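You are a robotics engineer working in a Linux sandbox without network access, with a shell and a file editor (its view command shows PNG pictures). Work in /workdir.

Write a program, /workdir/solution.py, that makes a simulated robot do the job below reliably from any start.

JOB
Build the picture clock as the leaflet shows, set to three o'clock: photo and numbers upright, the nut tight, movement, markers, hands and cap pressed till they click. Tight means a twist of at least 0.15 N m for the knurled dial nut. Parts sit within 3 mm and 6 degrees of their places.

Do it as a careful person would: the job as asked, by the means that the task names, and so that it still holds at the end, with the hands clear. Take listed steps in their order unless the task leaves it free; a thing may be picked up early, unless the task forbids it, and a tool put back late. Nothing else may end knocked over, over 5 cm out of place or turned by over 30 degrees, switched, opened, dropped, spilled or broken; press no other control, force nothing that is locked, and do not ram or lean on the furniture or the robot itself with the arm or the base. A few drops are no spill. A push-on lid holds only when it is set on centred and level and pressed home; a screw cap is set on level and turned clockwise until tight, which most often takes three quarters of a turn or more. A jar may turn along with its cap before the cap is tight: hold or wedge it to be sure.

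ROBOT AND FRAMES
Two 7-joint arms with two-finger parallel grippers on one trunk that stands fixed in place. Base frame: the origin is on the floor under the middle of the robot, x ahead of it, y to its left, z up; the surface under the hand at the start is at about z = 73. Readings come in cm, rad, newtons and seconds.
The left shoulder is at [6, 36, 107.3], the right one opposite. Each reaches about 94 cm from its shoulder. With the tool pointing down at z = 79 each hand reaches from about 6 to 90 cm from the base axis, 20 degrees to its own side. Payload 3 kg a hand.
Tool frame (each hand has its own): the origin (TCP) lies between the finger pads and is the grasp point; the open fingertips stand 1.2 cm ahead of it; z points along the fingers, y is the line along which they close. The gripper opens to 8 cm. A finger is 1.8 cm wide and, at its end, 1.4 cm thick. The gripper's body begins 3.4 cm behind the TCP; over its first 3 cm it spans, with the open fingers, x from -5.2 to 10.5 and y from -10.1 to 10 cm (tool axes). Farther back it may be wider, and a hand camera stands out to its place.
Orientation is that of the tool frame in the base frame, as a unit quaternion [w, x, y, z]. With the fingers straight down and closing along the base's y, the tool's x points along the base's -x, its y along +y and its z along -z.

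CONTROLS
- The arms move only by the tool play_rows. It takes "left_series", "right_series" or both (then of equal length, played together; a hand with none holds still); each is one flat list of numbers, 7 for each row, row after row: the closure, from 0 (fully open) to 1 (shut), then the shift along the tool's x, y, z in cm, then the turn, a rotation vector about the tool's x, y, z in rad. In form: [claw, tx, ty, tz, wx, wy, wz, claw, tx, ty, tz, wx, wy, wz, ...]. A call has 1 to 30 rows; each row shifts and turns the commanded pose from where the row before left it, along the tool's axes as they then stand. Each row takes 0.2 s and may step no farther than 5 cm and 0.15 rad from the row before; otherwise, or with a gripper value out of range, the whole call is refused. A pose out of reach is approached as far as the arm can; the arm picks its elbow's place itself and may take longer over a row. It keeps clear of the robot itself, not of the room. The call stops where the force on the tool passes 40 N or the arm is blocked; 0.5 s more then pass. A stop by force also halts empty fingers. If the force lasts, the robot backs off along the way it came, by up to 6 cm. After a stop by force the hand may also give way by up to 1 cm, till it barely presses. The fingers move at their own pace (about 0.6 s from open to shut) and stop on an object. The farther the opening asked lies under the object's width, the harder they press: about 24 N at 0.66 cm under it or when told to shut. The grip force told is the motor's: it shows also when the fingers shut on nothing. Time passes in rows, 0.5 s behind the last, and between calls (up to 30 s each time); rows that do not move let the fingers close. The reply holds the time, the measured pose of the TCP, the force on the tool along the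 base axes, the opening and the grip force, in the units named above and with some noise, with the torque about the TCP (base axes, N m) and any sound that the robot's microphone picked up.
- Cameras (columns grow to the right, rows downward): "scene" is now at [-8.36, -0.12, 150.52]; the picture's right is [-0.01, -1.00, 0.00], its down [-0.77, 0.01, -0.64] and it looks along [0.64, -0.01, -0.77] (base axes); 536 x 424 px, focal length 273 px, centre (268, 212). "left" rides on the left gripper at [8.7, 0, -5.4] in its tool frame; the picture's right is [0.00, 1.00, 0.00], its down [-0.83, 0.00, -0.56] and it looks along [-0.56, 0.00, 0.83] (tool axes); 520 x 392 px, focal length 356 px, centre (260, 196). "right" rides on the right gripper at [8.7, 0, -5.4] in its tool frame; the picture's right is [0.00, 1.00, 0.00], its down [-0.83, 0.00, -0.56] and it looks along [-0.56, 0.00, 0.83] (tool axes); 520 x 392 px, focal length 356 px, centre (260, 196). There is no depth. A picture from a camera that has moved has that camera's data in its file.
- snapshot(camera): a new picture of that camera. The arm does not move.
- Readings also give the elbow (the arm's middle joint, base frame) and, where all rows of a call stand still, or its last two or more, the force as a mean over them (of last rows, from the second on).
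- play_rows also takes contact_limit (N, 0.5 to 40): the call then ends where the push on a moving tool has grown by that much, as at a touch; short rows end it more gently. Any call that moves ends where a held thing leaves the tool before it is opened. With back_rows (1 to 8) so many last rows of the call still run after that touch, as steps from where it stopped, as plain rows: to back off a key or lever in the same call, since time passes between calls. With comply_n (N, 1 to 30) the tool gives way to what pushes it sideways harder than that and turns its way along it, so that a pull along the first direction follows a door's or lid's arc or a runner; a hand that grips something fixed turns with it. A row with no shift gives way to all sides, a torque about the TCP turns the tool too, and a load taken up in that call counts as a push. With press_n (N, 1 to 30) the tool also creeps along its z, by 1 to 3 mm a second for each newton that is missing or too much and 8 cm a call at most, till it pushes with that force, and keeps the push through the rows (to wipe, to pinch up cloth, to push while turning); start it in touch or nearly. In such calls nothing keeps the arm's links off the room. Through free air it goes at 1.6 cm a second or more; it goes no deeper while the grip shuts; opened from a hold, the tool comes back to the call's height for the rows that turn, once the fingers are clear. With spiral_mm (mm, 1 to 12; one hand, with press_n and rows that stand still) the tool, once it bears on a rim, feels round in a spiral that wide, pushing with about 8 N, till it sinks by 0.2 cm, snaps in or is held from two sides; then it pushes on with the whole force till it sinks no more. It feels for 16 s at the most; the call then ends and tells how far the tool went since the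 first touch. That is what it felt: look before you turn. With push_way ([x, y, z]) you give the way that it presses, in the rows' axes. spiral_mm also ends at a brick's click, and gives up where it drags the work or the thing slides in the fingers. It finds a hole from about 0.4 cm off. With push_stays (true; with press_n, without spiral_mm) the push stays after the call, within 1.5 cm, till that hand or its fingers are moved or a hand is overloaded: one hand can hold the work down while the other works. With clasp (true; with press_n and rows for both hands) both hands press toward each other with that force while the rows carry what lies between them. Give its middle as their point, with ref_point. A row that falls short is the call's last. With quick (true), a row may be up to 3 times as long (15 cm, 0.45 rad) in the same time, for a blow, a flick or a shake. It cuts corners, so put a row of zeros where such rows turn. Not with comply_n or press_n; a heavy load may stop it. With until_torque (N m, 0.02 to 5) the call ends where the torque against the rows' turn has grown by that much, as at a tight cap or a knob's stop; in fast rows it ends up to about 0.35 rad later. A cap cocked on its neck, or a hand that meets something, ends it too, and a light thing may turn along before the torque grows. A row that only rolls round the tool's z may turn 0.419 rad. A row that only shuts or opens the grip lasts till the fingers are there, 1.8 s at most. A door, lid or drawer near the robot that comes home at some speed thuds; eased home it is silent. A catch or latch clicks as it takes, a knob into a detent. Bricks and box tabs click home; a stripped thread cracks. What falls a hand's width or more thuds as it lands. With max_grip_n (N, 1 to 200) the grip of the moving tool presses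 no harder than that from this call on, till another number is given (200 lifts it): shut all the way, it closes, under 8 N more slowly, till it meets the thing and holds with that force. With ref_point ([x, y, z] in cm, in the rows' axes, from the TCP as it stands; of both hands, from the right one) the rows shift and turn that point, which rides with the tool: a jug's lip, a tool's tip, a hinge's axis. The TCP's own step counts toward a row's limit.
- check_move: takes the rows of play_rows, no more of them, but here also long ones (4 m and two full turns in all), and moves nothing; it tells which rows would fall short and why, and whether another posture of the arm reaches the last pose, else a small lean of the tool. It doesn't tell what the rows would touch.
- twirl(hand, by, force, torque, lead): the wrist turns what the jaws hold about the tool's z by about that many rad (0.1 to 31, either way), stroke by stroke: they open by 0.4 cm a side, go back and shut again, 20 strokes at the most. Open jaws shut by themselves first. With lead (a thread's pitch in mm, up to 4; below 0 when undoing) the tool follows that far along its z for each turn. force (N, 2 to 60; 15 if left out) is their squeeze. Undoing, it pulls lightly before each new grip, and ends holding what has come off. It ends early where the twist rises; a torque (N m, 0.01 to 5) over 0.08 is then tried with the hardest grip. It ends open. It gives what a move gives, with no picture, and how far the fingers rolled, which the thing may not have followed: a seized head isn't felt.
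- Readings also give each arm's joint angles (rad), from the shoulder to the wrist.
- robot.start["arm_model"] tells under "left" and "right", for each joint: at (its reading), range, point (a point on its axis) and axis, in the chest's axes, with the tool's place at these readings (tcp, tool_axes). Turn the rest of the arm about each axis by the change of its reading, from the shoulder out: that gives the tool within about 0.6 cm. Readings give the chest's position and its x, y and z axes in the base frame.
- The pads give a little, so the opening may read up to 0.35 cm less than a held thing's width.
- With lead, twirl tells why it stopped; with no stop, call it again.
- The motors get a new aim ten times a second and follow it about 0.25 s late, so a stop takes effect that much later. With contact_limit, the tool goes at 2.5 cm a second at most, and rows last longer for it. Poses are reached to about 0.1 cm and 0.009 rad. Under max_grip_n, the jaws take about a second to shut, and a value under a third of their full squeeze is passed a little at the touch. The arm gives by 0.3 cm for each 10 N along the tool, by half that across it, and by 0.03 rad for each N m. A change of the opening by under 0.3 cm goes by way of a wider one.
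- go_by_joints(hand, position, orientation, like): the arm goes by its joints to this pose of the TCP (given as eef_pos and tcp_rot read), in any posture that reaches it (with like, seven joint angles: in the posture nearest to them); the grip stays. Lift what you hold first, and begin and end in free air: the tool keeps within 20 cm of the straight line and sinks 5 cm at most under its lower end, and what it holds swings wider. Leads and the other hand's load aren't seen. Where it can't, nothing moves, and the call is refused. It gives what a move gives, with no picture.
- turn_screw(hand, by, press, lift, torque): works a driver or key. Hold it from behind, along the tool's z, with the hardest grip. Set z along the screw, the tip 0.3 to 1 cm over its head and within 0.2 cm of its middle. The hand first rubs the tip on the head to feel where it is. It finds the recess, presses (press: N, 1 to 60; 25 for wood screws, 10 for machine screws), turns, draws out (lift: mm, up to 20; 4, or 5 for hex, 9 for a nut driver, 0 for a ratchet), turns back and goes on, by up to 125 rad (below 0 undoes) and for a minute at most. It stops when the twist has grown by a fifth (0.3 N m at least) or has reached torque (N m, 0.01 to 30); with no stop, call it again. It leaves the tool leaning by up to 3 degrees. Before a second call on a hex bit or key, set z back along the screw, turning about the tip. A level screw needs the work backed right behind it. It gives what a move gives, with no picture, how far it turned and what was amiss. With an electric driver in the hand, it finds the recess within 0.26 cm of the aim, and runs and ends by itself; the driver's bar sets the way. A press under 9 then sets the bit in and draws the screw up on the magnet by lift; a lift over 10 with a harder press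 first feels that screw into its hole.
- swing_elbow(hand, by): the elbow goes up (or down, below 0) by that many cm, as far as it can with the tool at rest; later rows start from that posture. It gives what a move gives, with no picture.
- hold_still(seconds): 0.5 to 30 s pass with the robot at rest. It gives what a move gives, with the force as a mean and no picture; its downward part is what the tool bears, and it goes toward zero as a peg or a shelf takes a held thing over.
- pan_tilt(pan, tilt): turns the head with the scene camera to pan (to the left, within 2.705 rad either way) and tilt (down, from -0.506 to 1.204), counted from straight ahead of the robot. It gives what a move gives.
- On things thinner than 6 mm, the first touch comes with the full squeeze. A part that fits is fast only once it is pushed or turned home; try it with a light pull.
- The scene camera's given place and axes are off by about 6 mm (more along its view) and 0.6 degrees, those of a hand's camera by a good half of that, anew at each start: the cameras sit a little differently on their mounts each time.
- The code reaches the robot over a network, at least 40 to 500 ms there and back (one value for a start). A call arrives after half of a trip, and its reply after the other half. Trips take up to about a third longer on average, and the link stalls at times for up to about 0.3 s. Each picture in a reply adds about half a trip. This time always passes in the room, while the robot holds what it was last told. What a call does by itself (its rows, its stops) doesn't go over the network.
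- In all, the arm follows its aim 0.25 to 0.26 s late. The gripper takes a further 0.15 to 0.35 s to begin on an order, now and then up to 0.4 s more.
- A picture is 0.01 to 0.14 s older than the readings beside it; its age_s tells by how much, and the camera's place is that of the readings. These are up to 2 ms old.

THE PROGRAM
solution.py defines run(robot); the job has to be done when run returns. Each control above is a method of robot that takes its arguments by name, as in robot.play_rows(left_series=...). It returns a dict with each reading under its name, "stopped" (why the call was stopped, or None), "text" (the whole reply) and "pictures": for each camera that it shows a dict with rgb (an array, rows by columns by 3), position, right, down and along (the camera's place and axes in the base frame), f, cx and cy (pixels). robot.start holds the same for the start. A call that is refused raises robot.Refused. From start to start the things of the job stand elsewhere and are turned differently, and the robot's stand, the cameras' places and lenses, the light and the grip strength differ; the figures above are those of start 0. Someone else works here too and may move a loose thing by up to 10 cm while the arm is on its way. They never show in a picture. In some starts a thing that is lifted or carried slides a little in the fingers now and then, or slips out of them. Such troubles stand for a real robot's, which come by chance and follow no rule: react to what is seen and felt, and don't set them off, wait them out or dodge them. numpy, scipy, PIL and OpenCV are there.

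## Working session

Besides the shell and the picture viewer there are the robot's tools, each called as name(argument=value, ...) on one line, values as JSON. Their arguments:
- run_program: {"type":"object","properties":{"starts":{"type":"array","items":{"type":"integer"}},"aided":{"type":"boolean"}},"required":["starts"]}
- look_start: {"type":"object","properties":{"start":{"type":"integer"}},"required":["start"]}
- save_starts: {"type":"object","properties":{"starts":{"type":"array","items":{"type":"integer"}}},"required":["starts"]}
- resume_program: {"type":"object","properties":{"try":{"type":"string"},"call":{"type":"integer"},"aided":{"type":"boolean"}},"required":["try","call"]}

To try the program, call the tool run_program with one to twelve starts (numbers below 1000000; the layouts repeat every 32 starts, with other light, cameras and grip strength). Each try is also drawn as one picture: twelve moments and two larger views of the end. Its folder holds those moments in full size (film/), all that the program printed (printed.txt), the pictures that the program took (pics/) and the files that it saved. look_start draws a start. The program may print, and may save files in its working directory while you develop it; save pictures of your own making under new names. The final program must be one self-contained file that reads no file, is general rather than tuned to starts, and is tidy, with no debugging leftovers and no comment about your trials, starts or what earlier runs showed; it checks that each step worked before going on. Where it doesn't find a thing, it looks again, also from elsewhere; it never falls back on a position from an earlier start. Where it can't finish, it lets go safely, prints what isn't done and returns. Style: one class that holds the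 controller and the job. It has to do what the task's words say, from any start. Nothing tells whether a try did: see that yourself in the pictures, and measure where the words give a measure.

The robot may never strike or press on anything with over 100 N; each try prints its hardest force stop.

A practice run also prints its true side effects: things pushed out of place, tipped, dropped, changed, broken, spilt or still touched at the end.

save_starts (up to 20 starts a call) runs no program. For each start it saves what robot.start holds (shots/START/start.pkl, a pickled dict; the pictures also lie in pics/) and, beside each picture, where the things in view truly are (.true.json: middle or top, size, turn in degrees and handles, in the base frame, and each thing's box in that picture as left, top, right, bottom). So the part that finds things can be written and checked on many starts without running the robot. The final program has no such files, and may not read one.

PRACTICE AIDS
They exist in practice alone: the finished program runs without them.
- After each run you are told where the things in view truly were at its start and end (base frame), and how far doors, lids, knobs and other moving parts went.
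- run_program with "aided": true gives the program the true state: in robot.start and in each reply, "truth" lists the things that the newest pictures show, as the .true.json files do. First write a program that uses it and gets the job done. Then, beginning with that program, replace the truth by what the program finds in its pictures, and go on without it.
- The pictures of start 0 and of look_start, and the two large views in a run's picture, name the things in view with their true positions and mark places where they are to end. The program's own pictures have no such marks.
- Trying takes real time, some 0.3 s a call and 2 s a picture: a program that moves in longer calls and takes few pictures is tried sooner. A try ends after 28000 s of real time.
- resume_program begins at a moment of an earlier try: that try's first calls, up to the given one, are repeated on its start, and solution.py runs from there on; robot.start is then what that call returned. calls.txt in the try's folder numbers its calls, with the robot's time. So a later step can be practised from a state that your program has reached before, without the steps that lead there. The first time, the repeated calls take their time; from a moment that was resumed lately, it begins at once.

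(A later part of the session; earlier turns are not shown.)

```bash
cd /workdir; cat dev/e_job.py
```

```text
# ---------------------------------------------------------------- the robot at work

SURVEY = [(x, y, yaw, pitch) for x, yaw, pitch, ys in (
    (66, -1.5, 0, (-29,)), (48, -1.5, 0, (-29,)), (58, -0.7, -0.05, (-28, -18, -8, 2)),
    (58, 0.7, -0.05, (-2, -12, -22, -32)), (36, 0, -0.2, (-32, -21, -10, 1))) for y in ys]
NUT_TORQUE = 0.25
GIVE = 0.03  # cm that the arm gives for each newton


class ClockBuilder:
    """Moves the arms, keeps track of the parts and works through the leaflet's steps.

    A step that goes wrong raises RuntimeError; the hand is then freed and the step is tried afresh.
    """

    def __init__(self, robot):
        self.robot, self.reading = robot, robot.start
        self.closure = dict.fromkeys(SIDES, 0.0)
        self.hand = "right"
        self.cameras = {}
        self.case = self.rack = self.walls = self.obstacles = self.held = None
        self.steps, self.fitted, self.loose = [], [], []
        self.leads, self.blind_spots, self.failures = [], [], []
        self.mapped = False
        self.clicks = 0

    # -------- arms

    def tool(self, hand=None):
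        hand = hand or self.hand
        turn = Rotation.from_quat(np.roll(self.reading[f"{hand}_tcp_rot"], -1)).as_rotvec()
        return rigid(self.reading[f"{hand}_eef_pos"], turn)

    def width(self):
        return self.reading[f"{self.hand}_width"]

    def note(self, reply):
        """Keeps a reply's readings and counts the clicks heard. True if nothing stopped the call."""
        self.reading = reply
        words = re.findall("[a-z]+", reply["text"])
        self.clicks += words.count("snap") - words.count("pop")
        return not reply["stopped"]

    def series(self, hand, poses):
        """The argument of play_rows that leads through the poses."""
        steps = [inverse(first) @ second for first, second in zip(poses, poses[1:])]
        rows = [(self.closure[hand], *step[:3, 3], *turn_between(np.eye(4), step)) for step in steps]
        return {f"{hand}_series": [float(value) for row in rows for value in row]}

    def play(self, poses, **options):
        """Plays the hand through the poses. True if it got to the last one."""
        for first in range(0, len(poses) - 1, 30):
            done = self.note(self.robot.play_rows(**self.series(self.hand, poses[first:first + 31]), **options))
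            if self.held and self.width() < 0.3:
                self.leads += [self.tool()[:3, 3], poses[first][:3, 3]]
                self.held = None
                raise RuntimeError("the part slipped out of the fingers")
            if not done:
                return False
        return True

    def move(self, goals, step=4.0, tolerance=1.0):
        """Moves through free air, coming to rest at each goal."""
        poses = [self.tool()]
        for goal in goals:
            if goal is goals[-1] or np.abs(goal - poses[-1]).max() > 0.01:
                poses += path(self.hand, poses[-1], goal, step) + [goal]
        if not self.play(poses):
            raise RuntimeError(f"the arm was stopped: {self.reading['stopped']}")
        if np.linalg.norm(self.tool()[:3, 3] - goals[-1][:3, 3]) > tolerance:
            raise RuntimeError("the arm fell short")

    def settle(self, goal):
        """Makes up for the arm's friction with a few small corrections."""
        for _ in range(3):
            if np.abs(goal - self.tool())[:3, 3].max() > 0.04 or np.linalg.norm(turn_between(self.tool(), goal)) > 0.005:
                self.move([goal], 1.5)

    def creep(self, goal, limit, step=0.25):
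        """Goes slowly toward the goal. False if a touch of limit newtons came first."""
        return self.play(sweep(self.hand, self.tool(), [goal, goal], step), contact_limit=limit)

    def grip(self, width):
        self.closure[self.hand] = 1 - width / 8
        self.play([self.tool()] * 2)

    def rise(self, by):
        self.move([raised(self.tool(), by)], 1.5, np.inf)

    def slack(self):
        """How far the held part can slide along the fingers before it leaves them."""
        return 1.2 - carry(self.held.pose, SHAPES[self.held.part.kind].corners)[:, 2].min()

    def travel(self, goal, opening=None, tolerance=1.0):
        """Takes the hand and its load to the goal, over all that stands between."""
        load = finger_points(max(self.width(), opening or 0))
        if self.held:
            points = carry(self.held.pose, SHAPES[self.held.part.kind].points)
            load = np.vstack([load, points, points + self.slack() * UP])
        waypoints = route(self.hand, self.tool(), goal, load, self.room())
        if opening:
            self.closure[self.hand] = 1 - opening / 8
        self.move(waypoints, 3.0 if self.held else 4.0, tolerance)

    def swing(self, goal):
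        """Goes by the joints to a pose high over the table, which leaves the arm untwisted with its elbow up."""
        if self.tool()[2, 3] < 96:
            self.travel(READY[self.hand], tolerance=np.inf)
        if self.tool()[2, 3] < TABLE + 11:
            raise RuntimeError("the arm can't rise")
        outward = np.arctan2(36 - SIDES[self.hand] * goal[1, 3], goal[0, 3] - 6)
        orientation = np.roll(Rotation.from_matrix(goal[:3, :3]).as_quat(), 1)
        if not self.note(self.robot.go_by_joints(hand=self.hand, position=goal[:3, 3].tolist(), orientation=orientation.tolist(),
                                                 like=[float(outward), 0, 0, 2.3, 0, 1, 0])):
            raise RuntimeError(f"the arm was stopped: {self.reading['stopped']}")

    def untwist(self):
        joints = self.reading[f"{self.hand}_joint angles"]
        if joints[1] < 0 or abs(joints[2]) > 0.5:
            self.swing(READY[self.hand])

    def use(self, hand):
        """Makes this the working hand; the other one goes out of its way."""
        for self.hand in SIDES:
            if self.hand != hand and gap(self.tool(), PARKED[self.hand]) > 2:
                self.swing(PARKED[self.hand])
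        self.hand = hand
        if hand:
            self.untwist()

    def within_reach(self, hand, goals):
        self.use(hand)
        poses = sweep(hand, self.tool(), goals, 100, 1.0)
        return "every row is in reach" in self.robot.check_move(**self.series(hand, poses))["text"]

    # -------- what stands where

    def boards(self):
        """What parts can lie on."""
        photo = [(SHAPES["photo"], self.case @ step.seat) for step in self.fitted if step.kind == "photo"]
        return [(SHAPES["case"], self.case), (SHAPES["rack"], self.rack)] + photo

    def built(self):
        return [(SHAPES[step.kind], self.case @ step.seat) for step in self.fitted]

    def solids(self, without=None):
        return (self.boards()[:2] + self.built() + [(SHAPES["hanger"], self.case)]
                + [solid_of(part) for part in self.loose if part is not without])

    def heights(self, without=None):
        return np.maximum(self.obstacles, relief(self.solids(without)))

    def room(self, without=None):
        return widened(self.heights(without))

    def sockets(self):
        return np.vstack([carry(pose, np.c_[holes, np.zeros(len(holes))])[:, :2] for pose, holes in (
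            (self.case, [*TILE_HOLES.values(), *STUD_HOLES]), (self.rack, RACK_ROUND_HOLES + RACK_SQUARE_HOLES))])

    def kinds_left(self):
        return list(dict.fromkeys(step.kind for step in self.steps[len(self.fitted):]))

    def forget(self, part):
        self.loose = [other for other in self.loose if other is not part]

    # -------- looking

    def picture(self, hand):
        return self.robot.snapshot(camera=hand)["pictures"][hand]

    def look(self):
        return make_view(self.picture(self.hand), self.hand, self.width(), self.cameras[self.hand])

    def look_at(self, point, earlier=(), distance=27):
        """A view of the point from the best place within reach, away from the earlier views' places."""
        tools = np.array([viewing_pose(point, yaw, pitch, distance) for yaw in turns(12) for pitch in (-0.4, -0.15, 0.15, 0.45)])
        eyes = (tools @ MOUNT)[:, :3, 3]
        cost = (np.tile([0, 0.2, 0.6, 1.2], 12) + 10 * (tools[:, 0, 3] > 78)
                + [5 * hidden(point[None], eye, self.boards())[0] for eye in eyes]
                + sum(3 * np.exp(-((eyes - view.eye) ** 2).sum(1) / 100) for view in earlier))
        room, options = self.room(), []
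        for hand in SIDES:
            turn = np.abs(posture(hand, tools).yaw - posture(hand, self.tool(hand)[None]).yaw)
            total = cost + effort(hand, tools, 8, room) + 0.15 * turn + 0.5 * (hand != self.hand)
            options += [(total[k], hand, k) for k in np.flatnonzero(np.isfinite(total))]
        for _, hand, k in sorted(options)[:5]:
            if self.within_reach(hand, [tools[k]]):
                self.travel(tools[k], 8)
                return [self.look()]
        return []

    def scan(self):
        """Both hands take pictures of the table from well above it."""
        pictures = {hand: [] for hand in SIDES}
        self.closure = dict.fromkeys(SIDES, 0.0)
        for x, y, yaw, pitch in SURVEY:
            goals = {"left": tool_pose((0, 0, 0), yaw, pitch), "right": tool_pose((0, 0, 0), yaw or min(0, y / 64), pitch)}
            ways = {hand: sweep(hand, self.tool(hand), [shifted(goal, (x, y + 42 * (hand == "left"), 105) - (goal @ MOUNT)[:3, 3])], 4.5)
                    for hand, goal in goals.items()}
            rows, series = max(map(len, ways.values())) + 1, {}
            for hand, poses in ways.items():
                series.update(self.series(hand, poses + poses[-1:] * (rows - len(poses))))
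            if not self.note(self.robot.play_rows(**series)):
                raise RuntimeError(f"the arms were stopped: {self.reading['stopped']}")
            for hand in SIDES:
                pictures[hand].append(self.picture(hand))
        for hand in SIDES:
            self.cameras.setdefault(hand, Bag(fault=np.eye(4), wood=wood_hue(pictures[hand])))
        return [make_view(picture, hand, 8, self.cameras[hand]) for hand in SIDES for picture in pictures[hand]]

    def fit_boards(self, views, case, rack, reaches):
        return calibrate(views, [(SHAPES["case face"], case), (SHAPES["rack"], rack)], self.cameras, reaches)

    def find_boards(self, views):
        case = find_board(views, [*TILE_HOLES.values(), *STUD_HOLES], CASE_TOP, QUARTER)
        rack = find_board(views, RACK_ROUND_HOLES + RACK_SQUARE_HOLES, RACK_TOP, np.pi)
        case, rack = self.fit_boards(views, case, rack, (0.8, 0.6, 0.4, 0.25, 0.15, 0.1))
        if agreement(views, SHAPES["case face"], case) < 0.3:
            raise RuntimeError("the case was not found")
        self.case = upright_case(views, case)
        self.rack = max(rack, rack @ yawed((0, 0, 0), np.pi), key=lambda pose: agreement(views, SHAPES["rack"], pose))
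        self.steps = leaflet_steps(self.case)

    def close_views(self, hand, point):
        """Views from all round the point, from as near as the hand works."""
        tools = np.array([tool_pose(point, yaw) for yaw in turns(16)])
        yaws = posture(hand, tools).yaw
        usable = [k for k in np.argsort(yaws) if effort(hand, tools[k], 8, self.room())[0] < 2]
        views = []
        for k in dict.fromkeys(part[0] for part in (usable, usable[len(usable) // 3:], usable[2 * len(usable) // 3:], usable[-1:]) if part):
            if self.within_reach(hand, [tools[k]]):
                self.travel(tools[k], 8)
                views.append(self.look())
        return views

    def survey(self):
        """Maps the table: the case, the rack, what is in the way, and the loose parts."""
        if self.obstacles is not None:
            self.use(None)
        self.hand, self.mapped = "right", False
        views = self.scan()
        if not self.fitted:
            self.find_boards(views)
        elif not self.case_at(seek_case(views, self.case, self.built())):
            raise RuntimeError("the case was not found")
        self.walls = find_walls(views, self.boards())
        self.take_stock(views, relief(self.boards()[:1]) == 0 if self.obstacles is None else np.ones(CELLS, bool))
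        self.obstacles = find_obstacles(views, self.boards(), self.loose, self.walls)
        self.blind_spots = blind_spots(views, self.boards(), self.walls)
        if not self.fitted:
            views += self.close_views("left", self.rack[:3, 3] + (RACK_TOP + 4.5) * UP)
            views += self.close_views("right", self.case[:3, 3] + (CASE_TOP + 3.5) * UP)
            self.case, self.rack = self.fit_boards(views, self.case, self.rack, (0.25, 0.15, 0.1, 0.07))
        self.mapped = True

    def take_stock(self, views, wanted):
        """Brings the list of loose parts up to date for the wanted cells."""
        boards, wanted = self.boards(), wanted & (distance_to(self.walls > 0) > 0.6) & (PLACES[..., 0] > 30)
        for part in self.loose:
            shown = best_views(views, hub_of(part), boards, 4)
            if shown and wanted[map_cells(hub_of(part))] and merit(shown, part.kind, part.pose, boards) < 0.3:
                self.forget(part)
        known = self.built()[2 * (len(self.fitted) > 1):] + [(SHAPES["hanger"], self.case)] + [solid_of(part) for part in self.loose]
        self.loose += find_parts(views, self.kinds_left(), boards, self.sockets(), wanted, known)

    def search(self, place):
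        """Looks from two sides for parts around the place."""
        point, views = np.r_[place[:2], TABLE + 0.8 + relief(self.boards())[map_cells(place)]], []
        for _ in range(2):
            views += self.look_at(point, views)
        if views:
            self.take_stock(views, away_from(place) < 16)

    def case_at(self, pose):
        if pose is not None:
            self.case = pose
        return pose is not None

    def check_case(self, view, things):
        """Follows the case; if it has been pushed away, looks for it from higher up. True if the view showed it."""
        def blockers(seen):
            return things + ([(SHAPES[self.held.part.kind], seen.tool @ self.held.pose)] if self.held else [])

        guesses = [(shifted(self.case, (x, y, 0)), 0.25) for x, y in [(0, 0), *ring(0.5, count=4)]]
        if self.case_at(follow_case([view], guesses, blockers(view))):
            return True
        self.rise(TABLE + 22 - self.tool()[2, 3])
        view = self.look()
        if not self.case_at(seek_case([view], self.case, blockers(view)[len(things):])):
            self.mapped = False
            raise RuntimeError("the case is not where it was")
        return False

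    def check_hold(self, view):
        """Measures how the part sits in the fingers, where it may have slid or swung. True if that could be seen."""
        kind, start = self.held.part.kind, view.tool @ self.held.pose
        model = SHAPES[kind]
        pinch = view.tool @ rigid(carry(self.held.pose, np.mean(HANDLING[kind].band) * UP))

        def fit(shifts, swings, spread, doubt):
            fits = [refine([view], model, pinch @ rigid((x, 0, z), (0, swing, 0)) @ inverse(pinch) @ start,
< truncated lines 304-323 >
...est first."""
        def doubt(part):
            if part.kind == step.kind and part.number in (step.number, None):
                return (part.number != step.number) + 0.5 * (not upright(part)) + (part.merit < 0.44)
            return 3 - part.merit if KINDS[part.kind].paint == KINDS[step.kind].paint and not part.inspected else np.inf

        near = [part for part in self.loose if doubt(part) < np.inf]
        return sorted(near, key=lambda part: doubt(part) - 0.2 * part.layings - part.merit)

    def in_the_way(self, step):
        """The loose parts that lie on the case where the step's part is to go."""
        taken = distance_to(relief([(SHAPES[step.kind], self.case @ step.seat)]) > 0) < 1.0
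        return [part for part in self.loose if (taken & (relief([solid_of(part)]) > 0)).any()]

    def moves(self, part, step):
        """Ways to bring the part to its seat, or else nearer to that by putting it down afresh; the best first."""
        heights, seat = self.heights(part), self.case @ step.seat
        room, spots = widened(heights), open_spots(heights)
        seats = [seat @ yawed((0, 0, 0), turn) for turn in turns(24 if part.kind in ROUND else 1)]
        seated = Bag(kind=step.kind, pose=seat)
        afresh = min((cost for hand in SIDES for _, cost in pickups(seated, hand, room, manners(seated)[0])), default=9)
        for manner in manners(part):
            ready = part.kind == step.kind and part.number == step.number and upright(part) and not manner.rough
            release, moves = (manner.opening if manner.rough else HANDLING[part.kind].width) + 0.8, []
            for hand in SIDES:
                holds = pickups(part, hand, room, manner, self.failures)
                direct = [(hold, end, cost) for hold, cost in holds for end in seats if ready]
                aside = [(hold, end, cost + more + afresh + 1.2 + 2 * part.layings * ready)
                         for hold, cost in holds[:8 if upright(part) or manner.rough else None]
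                         for end, more in layings(part, hold, spots, heading(seat), manner.rough)]
                for options, final in ((direct, True), (aside, False)):
                    moves += [Bag(final=final, **vars(move), **vars(manner)) for move in cheapest_moves(hand, options, release, room)]
            yield from sorted(moves, key=lambda move: move.cost)[:24:3]

    def choose(self, step):
        """The part to take and the move for it. Looks again, nearby and then all over, while there is none."""
        surveyed = False
        while True:
            if not self.mapped:
                self.survey()
                surveyed = True
            while self.leads:
                known = list(self.loose)
                self.search(self.leads.pop(0))
                if any(part.kind == step.kind and not any(part is old for old in known) for part in self.loose):
                    self.leads = []
            for part in self.in_the_way(step) + self.candidates(step):
                for move in self.moves(part, step):
                    grasp, end = part.pose @ move.hold, move.end @ move.hold
                    if self.within_reach(move.hand, [raised(grasp, 7), grasp, raised(grasp, 7), raised(end, 6), end]):
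                        return part, move
            if surveyed and not self.blind_spots:
                raise LookupError("its part is not to be found within reach")
            self.mapped = bool(self.blind_spots)
            self.leads, self.blind_spots = self.blind_spots, []

    # -------- handling a part

    def inspect(self, part, move):
        """Comes down over the part and looks at it twice. True if it is what it seemed and lies as it did."""
        before, number, views, blockers = part.pose, part.number, [], self.solids(part)
        self.travel(raised(part.pose @ move.hold, 7), move.opening)
        for height in (7, 2.6):
            reached = not views or self.creep(raised(part.pose @ move.hold, height), 5, 0.5)
            views.append(self.look())
            part.pose = track(views, part, blockers)
            part.merit = merit(views[-1:], part.kind, part.pose, blockers)
            if part.merit < 0.28 or not reached:
                self.forget(part)
                self.leads.append(hub_of(part))
                raise RuntimeError("the part is not where it was")
        spot = spot_at(hub_of(part), KINDS[part.kind].paint, part.width, relief(self.boards()), self.sockets())
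        other = identify(views, self.kinds_left(), spot, blockers) if part.kind not in ("movement", "photo") else None
        same = (not other or other.merit < merit(views, part.kind, part.pose, blockers) + 0.04 or other.kind == part.kind
                and abs(lean(other.pose) - lean(part.pose)) < 0.2 and abs(other.pose[2, 3] - part.pose[2, 3]) < 0.3)
        if not same:
            part.kind, part.pose, part.merit, part.number = other.kind, other.pose, other.merit, None
        read_face(views, part, blockers)
        part.inspected = True
        return same and part.number == number and np.linalg.norm(turn_between(before, part.pose)) < 0.3

    def pick(self, part, move):
        goal, how = part.pose @ move.hold, HANDLING[part.kind]
        self.settle(raised(goal, 2.6))
        self.creep(goal, 4, 0.3)
        if self.tool()[2, 3] - goal[2, 3] < 0.25:
            self.settle(goal)
            self.grip(0)
        self.forget(part)
        if not (0.5 < self.width() < move.opening - 0.15 if move.rough else -0.4 < self.width() - how.width < 0.25):
            self.leads.append(hub_of(part))
            if self.width() > 0.3:
                self.grip(move.opening)
            raise RuntimeError("the fingers did not get the part")
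        pose = inverse(self.tool()) @ part.pose
        self.held = Bag(part=part, pose=shifted(pose, (0, -carry(pose, np.mean(how.band) * UP)[1], 0)), sure=not move.rough)
        self.rise(2.5)

    def holding_at(self, pose):
        """The tool pose that puts the held part at this pose."""
        return pose @ inverse(self.held.pose)

    def release(self):
        width, self.held = self.width(), None
        self.grip(width + 0.9)

    def lay(self, end):
        """Puts the held part down on the table in that pose."""
        part = self.held.part
        over = 1.8 + self.slack() + (0 if self.held.sure else SHAPES[part.kind].extent)
        self.travel(self.holding_at(raised(end, over)))
        sure = self.held.sure and self.check_hold(self.look())
        goal = self.holding_at(end)
        if effort(self.hand, raised(goal, 0.3), self.width(), self.room())[0] == np.inf:
            goal = shifted(self.tool(), (0, 0, goal[2, 3] - self.tool()[2, 3]))
        if sure:
            self.settle(raised(goal, 1.0))
        if not self.creep(raised(goal, -0.4), 2, 0.15):
            self.move([raised(self.tool(), max(0, GIVE * (self.reading[f"{self.hand}_contact_force"][2] - 1)))])
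        part.pose, part.layings = self.tool() @ self.held.pose, part.layings + 1
        self.release()
        self.rise(5)
        if sure and lean(part.pose) < 0.25:
            part.pose = resting(part.kind, 0, heading(part.pose), hub_of(part), TABLE)
            self.loose.append(part)
        else:
            self.leads.append(hub_of(part))

    def press(self, force):
        """Pushes straight down, feeling round for the hole."""
        tool = self.tool()
        self.play([tool] * 4, press_n=force, spiral_mm=2.5, push_way=[float(value) for value in -tool[2, :3]])

    def push_home(self, step):
        """Lowers the held part into its seat, ledge by ledge. True once it has clicked or, if it has no catch, is down."""
        def above_seat():
            return (self.tool() @ self.held.pose)[2, 3] - (self.case @ step.seat)[2, 3]

        def home():
            return self.clicks > clicks or above_seat() < {"nut": 0.75, "photo": 0.3}.get(step.kind, -np.inf)

        clicks, force = self.clicks, HANDLING[step.kind].force
        for _ in range(4):
            self.creep(raised(self.tool(), -above_seat() - 0.4), 3)
            if not home() and above_seat() < 0.35:
                self.creep(raised(self.tool(), -0.3 - GIVE * force), force, 0.08)
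            before = above_seat()
            if not home():
                self.press(force)
            if home() or not 0.3 < above_seat() < before - 0.25:
                break
        return home()

    def insert(self, step, end):
        """Takes the held part to its seat and presses it home."""
        entry, seat, near = HANDLING[step.kind].entry, inverse(self.case) @ end, False
        self.travel(self.holding_at(raised(end, entry + 4)))
        for _ in range(6):
            view = self.look()
            if not self.check_hold(view):
                raise RuntimeError("the part has turned over in the fingers")
            in_view = self.check_case(view, self.built())
            goal = self.holding_at(self.case @ seat)
            if effort(self.hand, raised(goal, 0.1), self.width(), self.room(), True)[0] == np.inf:
                raise RuntimeError("the hand can't reach the seat with the part as it is held")
            if not in_view:
                self.travel(raised(goal, entry + 4))
            self.settle(raised(goal, entry + 0.7))
            if near and in_view:
                if self.push_home(step):
                    return self.release()
                self.rise(goal[2, 3] + entry + 0.9 - self.tool()[2, 3])
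            near = True
        raise RuntimeError("the part would not go into its seat")

    def tighten(self, step):
        """Turns the nut down its thread till it is tight."""
        axis = (self.case @ step.seat)[:3, 3] + 1.45 * UP
        room, yaws = self.room(), turns(24)
        costs = effort(self.hand, [tool_pose(axis + 0.7 * UP, yaw) for yaw in yaws], 3.6, room)
        yaw = yaws[np.argmin(sum(np.roll(np.minimum(costs, 50), k) for k in range(-5, 6)))]
        for _ in range(6):
            self.grip(3.6)
            self.settle(tool_pose(axis, yaw))
            self.note(self.robot.twirl(hand=self.hand, by=15, force=25, torque=NUT_TORQUE, lead=0.2))
            self.closure[self.hand] = 1 - 3.6 / 8
            if "torque" in (self.reading["stopped"] or ""):
                return
        raise RuntimeError("the nut would not tighten")

    def sits_right(self, step, views):
        """Whether the views show the step's part in its seat, neither raised nor turned."""
        seat, model = self.case @ step.seat, SHAPES[step.kind]
        blockers = self.boards()[:1] + [(SHAPES[other.kind], self.case @ other.seat) for other in self.fitted if other is not step]
        pose = refine(views, model, seat, (0.03, 0.03, 0.3, 0.01, 0.01, 0.2 * (step.kind not in ROUND)), (0.25, 0.15, 0.1, 0.05), blockers, seat)
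        log('  verify', step.name, dp(seat, pose), round(agreement(views, model, pose, blockers), 2), true_near(carry(seat, model.middle)))  #DBG
        return agreement(views, model, pose, blockers) > 0.25 and abs(pose[2, 3] - seat[2, 3]) < 0.3 and abs(turn_between(seat, pose)[2]) < 0.1

    def verify(self, step):
        """Looks whether the part has stayed in its seat, if need be from two more sides."""
        self.rise(6)
        views = [self.look()]
        if self.check_case(views[0], self.built() + [(SHAPES[step.kind], self.case @ step.seat)]) and self.sits_right(step, views):
            return
        for _ in range(2):
            views += self.look_at((self.case @ step.seat)[:3, 3], views, 20)
        if not self.sits_right(step, views[1:]):
            self.leads.append((self.case @ step.seat)[:3, 3])
            raise RuntimeError("the part does not sit right")

    # -------- the job

    def attempt(self, step):
        """One go at the step: it ends with the part fitted, or better placed or better known for the next go."""
        part, move = self.choose(step)
        obstructs = any(part is other for other in self.in_the_way(step))
        self.failures.append(part.pose @ move.hold)
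        wanted = self.inspect(part, move) and (obstructs or part.kind == step.kind and part.number in (None, step.number))
        if wanted:
            self.pick(part, move)
        self.failures.pop()
        if not wanted:
            return self.rise(4)
        if not move.final:
            return self.lay(move.end)
        self.insert(step, move.end)
        if step.kind == "nut":
            self.tighten(step)
        self.verify(step)
        self.fitted.append(step)

    def free_hand(self):
        """Lifts the hand clear and puts down what it holds."""
        self.rise(max(1.0, TABLE + 11 - self.tool()[2, 3]))
        if self.held:
            self.untwist()
            part, hold, heights = self.held.part, inverse(self.held.pose), self.heights()
            part.pose = self.tool() @ self.held.pose
            options = [(hold, end, cost) for end, cost in layings(part, hold, open_spots(heights), heading(part.pose), not self.held.sure)]
            moves = cheapest_moves(self.hand, options, self.width() + 0.8, widened(heights))
            self.lay(moves[0].end if moves else shifted(part.pose, np.r_[open_spots(heights)[0][0], TABLE + 2] - hub_of(part)))

    def persist(self, action, done, tries):
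        """Repeats the action till done() holds, freeing the hand after each setback."""
        trouble = False
        for _ in range(tries):
            try:
                if trouble or self.held:
                    self.free_hand()
                    trouble = False
                action()
            except (RuntimeError, self.robot.Refused) as error:
                trouble = True
                print("Setback:", error)
            if done():
                return
        raise LookupError("it failed too often")

    def build(self):
        try:
            self.persist(self.survey, lambda: self.mapped, 3)
            for count, step in enumerate(self.steps):
                self.persist(lambda: self.attempt(step), lambda: len(self.fitted) > count, 14)
            print("The clock is built and set to three o'clock.")
        except LookupError as error:
            left = [step.name for step in self.steps[len(self.fitted):]] or ["the whole clock"]
            print(f"Gave up on {left[0]}: {error}. Not done: {', '.join(left)}.")
        if self.obstacles is not None:
            self.withdraw()

    def withdraw(self):
        """Leaves both hands empty and clear of the clock."""
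        try:
            self.persist(lambda: self.use(None), lambda: self.hand is None, 4)
        except LookupError:
            print("The hands could not be parked.")
            if self.held:
                self.held = None
                self.creep(raised(self.tool(), TABLE + 1.4 - self.tool()[2, 3]), 3)
                self.release()
                self.play(sweep(self.hand, self.tool(), [raised(self.tool(), 8)]))


def run(robot):
    ClockBuilder(robot).build()
```

```bash
cd /workdir; sed -n 296,328p dev/e_job.py; cat dev/a_geometry.py
```

```text
    def check_hold(self, view):
        """Measures how the part sits in the fingers, where it may have slid or swung. True if that could be seen."""
        kind, start = self.held.part.kind, view.tool @ self.held.pose
        model = SHAPES[kind]
        pinch = view.tool @ rigid(carry(self.held.pose, np.mean(HANDLING[kind].band) * UP))

        def fit(shifts, swings, spread, doubt):
            fits = [refine([view], model, pinch @ rigid((x, 0, z), (0, swing, 0)) @ inverse(pinch) @ start,
                           spread, (0.15, 0.1, 0.05), frame=pinch) for x, z in shifts for swing in swings]
            return max(((agreement([view], model, pose) - doubt, pose) for pose in fits), key=lambda one: one[0])

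        around, free = ((0, 0), (0, 0.35), (-0.35, 0), (0.35, 0)), (0.15, 0.08, 0.25, 0.08, 0.15, 0.15)
        fits = [fit(((0, 0), (-0.2, 0), (0.2, 0)), [0], (0.1, 0.03, 0.03, 0.005, 0.01, 0.04), 0),
                fit(around, [0], (0.15, 0.08, 0.2, 0.06, 0.06, 0.12), 0.08), fit(around, (-0.3, 0.3), free, 0.15)]
        if max(score for score, _ in fits) < 0.5:
            fits.append(fit(around, (-1.5, -1.2, -0.9, -0.6, 0.6, 0.9, 1.2, 1.5), free, 0.2))
            fits.append(fit([(0, z) for z in np.arange(0.3, self.slack() + 0.4, 0.4)], [0], free, 0.15))
        log('  fits', *[f'{s:.2f} {dp(self.held.pose, inverse(view.tool) @ p)}' for s, p in fits[:2]], *[f'{s:.2f}' for s, p in fits[2:]])  #DBG
        score, pose = max(fits, key=lambda one: one[0])
        self.held.sure = score > 0.35
        if self.held.sure:
            self.held.pose = inverse(view.tool) @ pose
        return self.held.sure

    # -------- choosing a part and a way to move it

    def candidates(self, step):
        """The loose parts that are, or on a closer look may be, the step's part; the likeliest first."""
        def doubt(part):
            if part.kind == step.kind and part.number in (step.number, None):
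                return (part.number != step.number) + 0.5 * (not upright(part)) + (part.merit < 0.44)
            return 3 - part.merit if KINDS[part.kind].paint == KINDS[step.kind].paint and not part.inspected else np.inf

"""Builds the picture clock as its leaflet shows it, set to three o'clock.

Every part is a small solid model. Parts are found, and followed in the fingers, by laying
the model's edges on the pictures of the hand cameras. Lengths are in cm, angles in rad.
"""
import re
from itertools import product
from types import SimpleNamespace as Bag

import cv2
import numpy as np
from scipy import ndimage
from scipy.spatial.transform import Rotation

TABLE = 73.0
UP = np.array([0.0, 0.0, 1.0])
QUARTER = np.pi / 2


# ---------------------------------------------------------------- poses (4 x 4 matrices)

def rigid(at=(0, 0, 0), turn=(0, 0, 0)):
    pose = np.eye(4)
    pose[:3, :3] = cv2.Rodrigues(np.array(turn, float))[0]
    pose[:3, 3] = at
    return pose


def yawed(at, yaw):
    return rigid(at, (0, 0, yaw))


def inverse(pose):
    return np.linalg.inv(pose)


def carry(pose, points):
    return np.asarray(points) @ pose[:3, :3].T + pose[:3, 3]


def nudged(pose, step):
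    """The pose shifted by step[:3] and turned about its own origin by step[3:], in outer axes."""
    out = rigid(turn=step[3:]) @ pose
    out[:3, 3] = pose[:3, 3] + step[:3]
    return out


def shifted(pose, shift):
    return rigid(shift) @ pose


def turn_between(first, second):
    return Rotation.from_matrix(second[:3, :3] @ first[:3, :3].T).as_rotvec()


def gap(first, second):
    """Level distance between two poses."""
    return float(np.hypot(*(first[:2, 3] - second[:2, 3])))


def heading(pose):
    return float(np.arctan2(pose[1, 0], pose[0, 0]))


def lean(pose):
    return float(np.arccos(np.clip(pose[2, 2], -1, 1)))


def wrap(angle, period=2 * np.pi):
    return (angle + period / 2) % period - period / 2


def unit(vectors):
    return vectors / np.maximum(np.linalg.norm(vectors, axis=-1, keepdims=True), 1e-9)


def tool_pose(at, yaw, pitch=0.0):
    """Fingers down. At yaw 0 they close along y; pitch swings them away from the camera's side."""
    return yawed(at, yaw) @ rigid(turn=(0, np.pi - pitch, 0))


# ---------------------------------------------------------------- solid models

def ring(radius, x=0.0, y=0.0, count=24):
    angle = (np.arange(count) + 0.5) * 2 * np.pi / count
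    return np.c_[x + radius * np.cos(angle), y + radius * np.sin(angle)]


def oblong(x0, x1, y0, y1):
    return np.array([(x0, y0), (x1, y0), (x1, y1), (x0, y1)], float)


def square(half, x=0.0, y=0.0):
    return oblong(x - half, x + half, y - half, y + half)


def solid(outline, levels, paint):
    """A convex body: the outline (anticlockwise), scaled at each (scale, height) of levels."""
    rings = np.array([np.c_[np.multiply(outline, s), np.full(len(outline), z)] for s, z in levels])
    ahead = np.roll(rings, -1, axis=1)
    sides = unit(np.cross(ahead[:-1] - rings[:-1], rings[1:] - rings[:-1]))
    lid = np.broadcast_to(UP, rings[:1].shape)
    faces = np.concatenate([-lid, sides, lid])
    edges = [(rings, ahead, faces[:-1], faces[1:], True),
             (rings[:-1], rings[1:], np.roll(sides, 1, axis=1), sides, len(outline) < 12)]
    normals = np.vstack([-UP, sides.reshape(-1, 3), UP])
    anchors = np.vstack([rings[0, 0], rings[:-1].reshape(-1, 3), rings[-1, 0]])
    return Bag(edges=edges, paint=paint, corners=rings.reshape(-1, 3),
               planes=(normals, (normals * anchors).sum(1)))


def prism(outline, low, high, paint):
    return solid(outline, [(1, low), (1, high)], paint)


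def lathe(levels, paint):
    return solid(ring(1.0), levels, paint)


def mark(outline, height, facing=1):
    """A line on a level face: the rim of a hole, or print."""
    points = np.c_[outline, np.full(len(outline), height)]
    normal = np.broadcast_to(UP * facing, points.shape)
    return Bag(edges=[(points, np.roll(points, -1, axis=0), normal, normal, True)], paint=None, corners=None)


def shape(spacing, *pieces, probe=0.11):
    """Pieces joined into a model that holds points along all of its edges."""
    rows = []
    for piece in pieces:
        for *arrays, sharp in piece.edges:
            for start, end, one, other in zip(*(np.reshape(a, (-1, 3)) for a in arrays)):
                length = np.linalg.norm(end - start)
                count = max(1, round(length / spacing))
                for share in (np.arange(count) + 0.5) / count:
                    rows.append((start + share * (end - start), (end - start) / length, one, other,
                                 length / count, sharp, PAINTS.index(piece.paint)))
    points, along, one, other, length, sharp, paint = (np.array(column) for column in zip(*rows))
    bodies = [piece for piece in pieces if piece.corners is not None]
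    corners = np.vstack([body.corners for body in bodies])
    return Bag(points=points, along=along, one=one, other=other, length=length, sharp=sharp, paint=paint,
               bodies=bodies, corners=corners, middle=(corners.min(0) + corners.max(0)) / 2,
               extent=np.linalg.norm(np.ptp(corners, axis=0)) / 2, probe=probe)


def clock_hand(hole, blade):
    return shape(0.3, prism(ring(0.9), 0, 0.8, "dark"), prism(np.array(blade), 0, 0.15, "dark"),
                 mark(ring(hole, count=12), 0.8), mark(ring(hole, count=12), 0, -1))


PAINTS = ("no wood", "brass", "dark", "blue", None)
TILE_HOLES = {9: (-7.8, 0), 6: (0, -7.8), 3: (7.8, 0), 12: (0, 7.8)}
STUD_HOLES = [(4.5, 7.8), (7.8, 4.5), (7.8, -4.5), (4.5, -7.8), (-4.5, -7.8), (-7.8, -4.5), (-7.8, 4.5), (-4.5, 7.8)]
RACK_SQUARE_HOLES = [(-8.1, 5.6), (2.7, 0), (8.1, 0), (-2.7, -5.6)]
RACK_ROUND_HOLES = [h for h in product((-8.1, -2.7, 2.7, 8.1), (-5.6, 0, 5.6)) if h not in RACK_SQUARE_HOLES]
POCKET = [(-2.53, -3.63), (2.53, -3.63), (2.53, -2.1), (4.6, -2.1), (4.6, 0.7), (2.53, 0.7), (2.53, 2.23),
          (-2.53, 2.23), (-2.53, 0.7), (-4.6, 0.7), (-4.6, -2.1), (-2.53, -2.1)]
CASE_TOP, CASE_FLOOR, RACK_TOP, RECESS, PIN = 3.6, 2.1, 1.6, 5.63, 0.8

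SHAPES = {
    "case": shape(0.6, prism(square(10), 0, CASE_FLOOR, None),
                  *[prism(bar, CASE_FLOOR, CASE_TOP, None) for bar in (
                      oblong(-10, 10, RECESS, 10), oblong(-10, 10, -10, -RECESS),
                      oblong(RECESS, 10, -10, 10), oblong(-10, -RECESS, -10, 10))]),
    "case face": shape(0.5, prism(square(10), 0, CASE_TOP, None), mark(square(RECESS), CASE_TOP),
                       *[mark(square(0.62, *h), CASE_TOP) for h in TILE_HOLES.values()],
                       *[mark(ring(0.41, *h, count=10), CASE_TOP) for h in STUD_HOLES]),
    "pocket": shape(0.4, prism(square(0.01), 0, 0.01, None), mark(np.array(POCKET), CASE_FLOOR)),
    "rack": shape(0.5, prism(oblong(-10.6, 10.6, -8.2, 8.2), 0, RACK_TOP, None),
                  *[mark(square(0.62, *h), RACK_TOP) for h in RACK_SQUARE_HOLES],
                  *[mark(ring(0.42, *h, count=10), RACK_TOP) for h in RACK_ROUND_HOLES]),
    "movement": shape(0.35, prism(oblong(-2.5, 2.5, -3.6, 2.2), 0, 1.6, "no wood"),
                      mark(oblong(-1.83, 1.83, -3.05, -1.8), 1.6), prism(ring(0.6, count=16), 1.6, 4.0, None),
                      prism(ring(0.4, count=12), 4.0, 4.9, None), prism(ring(0.2, count=12), 4.9, 6.3, None), probe=0.45),
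    "photo": shape(0.5, prism(square(5.6), 0, 0.4, "no wood"), prism(ring(1.68), 0.4, 1.4, None),
                   mark(ring(0.66, count=12), 1.4), probe=0.6),
    "nut": shape(0.3, lathe([(1.2, 0), (1.3, 0.12), (1.3, 0.68), (1.2, 0.8)], "brass"),
                 mark(ring(0.63, count=16), 0.8), mark(ring(0.63, count=16), 0, -1)),
    "tile": shape(0.25, prism(square(1.27), PIN, 1.67, "dark"), prism(square(0.58), 0, PIN, "dark")),
    "stud": shape(0.2, lathe([(0.78, 0.78), (0.78, 1.52), (0.66, 1.67)], "brass"),
                  solid(ring(1.0, count=12), [(0.33, 0), (0.4, 0.08), (0.4, 0.78)], "brass")),
    "hour": clock_hand(0.44, [(0.8, -0.28), (2.65, -0.58), (4.2, -0.08), (4.2, 0.08), (2.65, 0.58), (0.8, 0.28)]),
    "minute": clock_hand(0.24, [(0.28, 0.8), (0.4, 3.8), (0.08, 6.2), (-0.08, 6.2), (-0.4, 3.8), (-0.28, 0.8)]),
    "cap": shape(0.2, lathe([(0.81, 0), (0.81, 0.8), (0.46, 1.1)], "brass"), mark(ring(0.24, count=8), 0, -1)),
    "hanger": shape(0.5, prism(oblong(-1.5, 1.5, 10, 12.7), 0, 0.6, None)),
}


def turns(count, period=2 * np.pi):
    return np.arange(count) * period / count


def traits(paint, widths, hub, rests, roam=0.5, twins=(0,)):
    """How to know a part: the paint and half widths of its blob, the middle of its thickest piece, the
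    (tilt, yaws) it can rest in, how far the blob may lie from that middle, and turns that look alike."""
    return Bag(paint=paint, widths=widths, hub=np.array(hub, float), rests=rests, roam=roam, twins=twins)


KINDS = {
    "movement": traits("dark", (1.0, 4), (0, -0.7, 0.8), [(0, turns(12, np.pi))], 3.0, turns(4)),
    "photo": traits("blue", (1.0, 7), (0, 0, 0.4), [(0, turns(12, QUARTER))], 5.0),
    "nut": traits("brass", (0.3, 1.9), (0, 0, 0.4), [(0, [0]), (QUARTER, turns(6, np.pi))]),
    "tile": traits("dark", (0.5, 2.3), (0, 0, 1.25), [
        (0, turns(6, QUARTER)), (np.pi, turns(6, QUARTER)), (0.85, turns(16)), (QUARTER, turns(16))]),
    "stud": traits("brass", (0.3, 1.5), (0, 0, 1.25), [(0, [0]), (np.pi, [0]), (1.1, turns(12)), (QUARTER, turns(12))]),
    "hour": traits("dark", (0.5, 1.5), (0, 0, 0.4), [(0, turns(24))]),
    "minute": traits("dark", (0.5, 1.5), (0, 0, 0.4), [(0, turns(36))]),
    "cap": traits("brass", (0.3, 1.5), (0, 0, 0.5), [(0, [0]), (np.pi, [0]), (QUARTER, turns(8))]),
}
SIX = [(0.3, 0.62), (0.05, 0.72), (-0.22, 0.56), (-0.34, 0.12), (-0.26, -0.28), (0, -0.44), (0.26, -0.32),
       (0.35, -0.04), (0.24, 0.2), (0, 0.27), (-0.3, 0.08)]
NUMERALS = {
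    6: [SIX],
    9: [[(-x, 0.28 - y) for x, y in SIX]],
    3: [[(-0.32, 0.52), (0, 0.72), (0.3, 0.55), (0.26, 0.26), (-0.05, 0.15), (0.28, 0.04), (0.34, -0.22), (0, -0.44), (-0.34, -0.24)]],
    12: [[(-0.78, 0.5), (-0.46, 0.72), (-0.46, -0.44)], [(-0.78, -0.44), (-0.16, -0.44)],
         [(0.18, 0.5), (0.48, 0.72), (0.78, 0.52), (0.68, 0.2), (0.18, -0.3), (0.18, -0.44), (0.8, -0.44)]],
}
ROUND = ("nut", "stud", "cap")
LEAFLET_LEAN = 0.33
```

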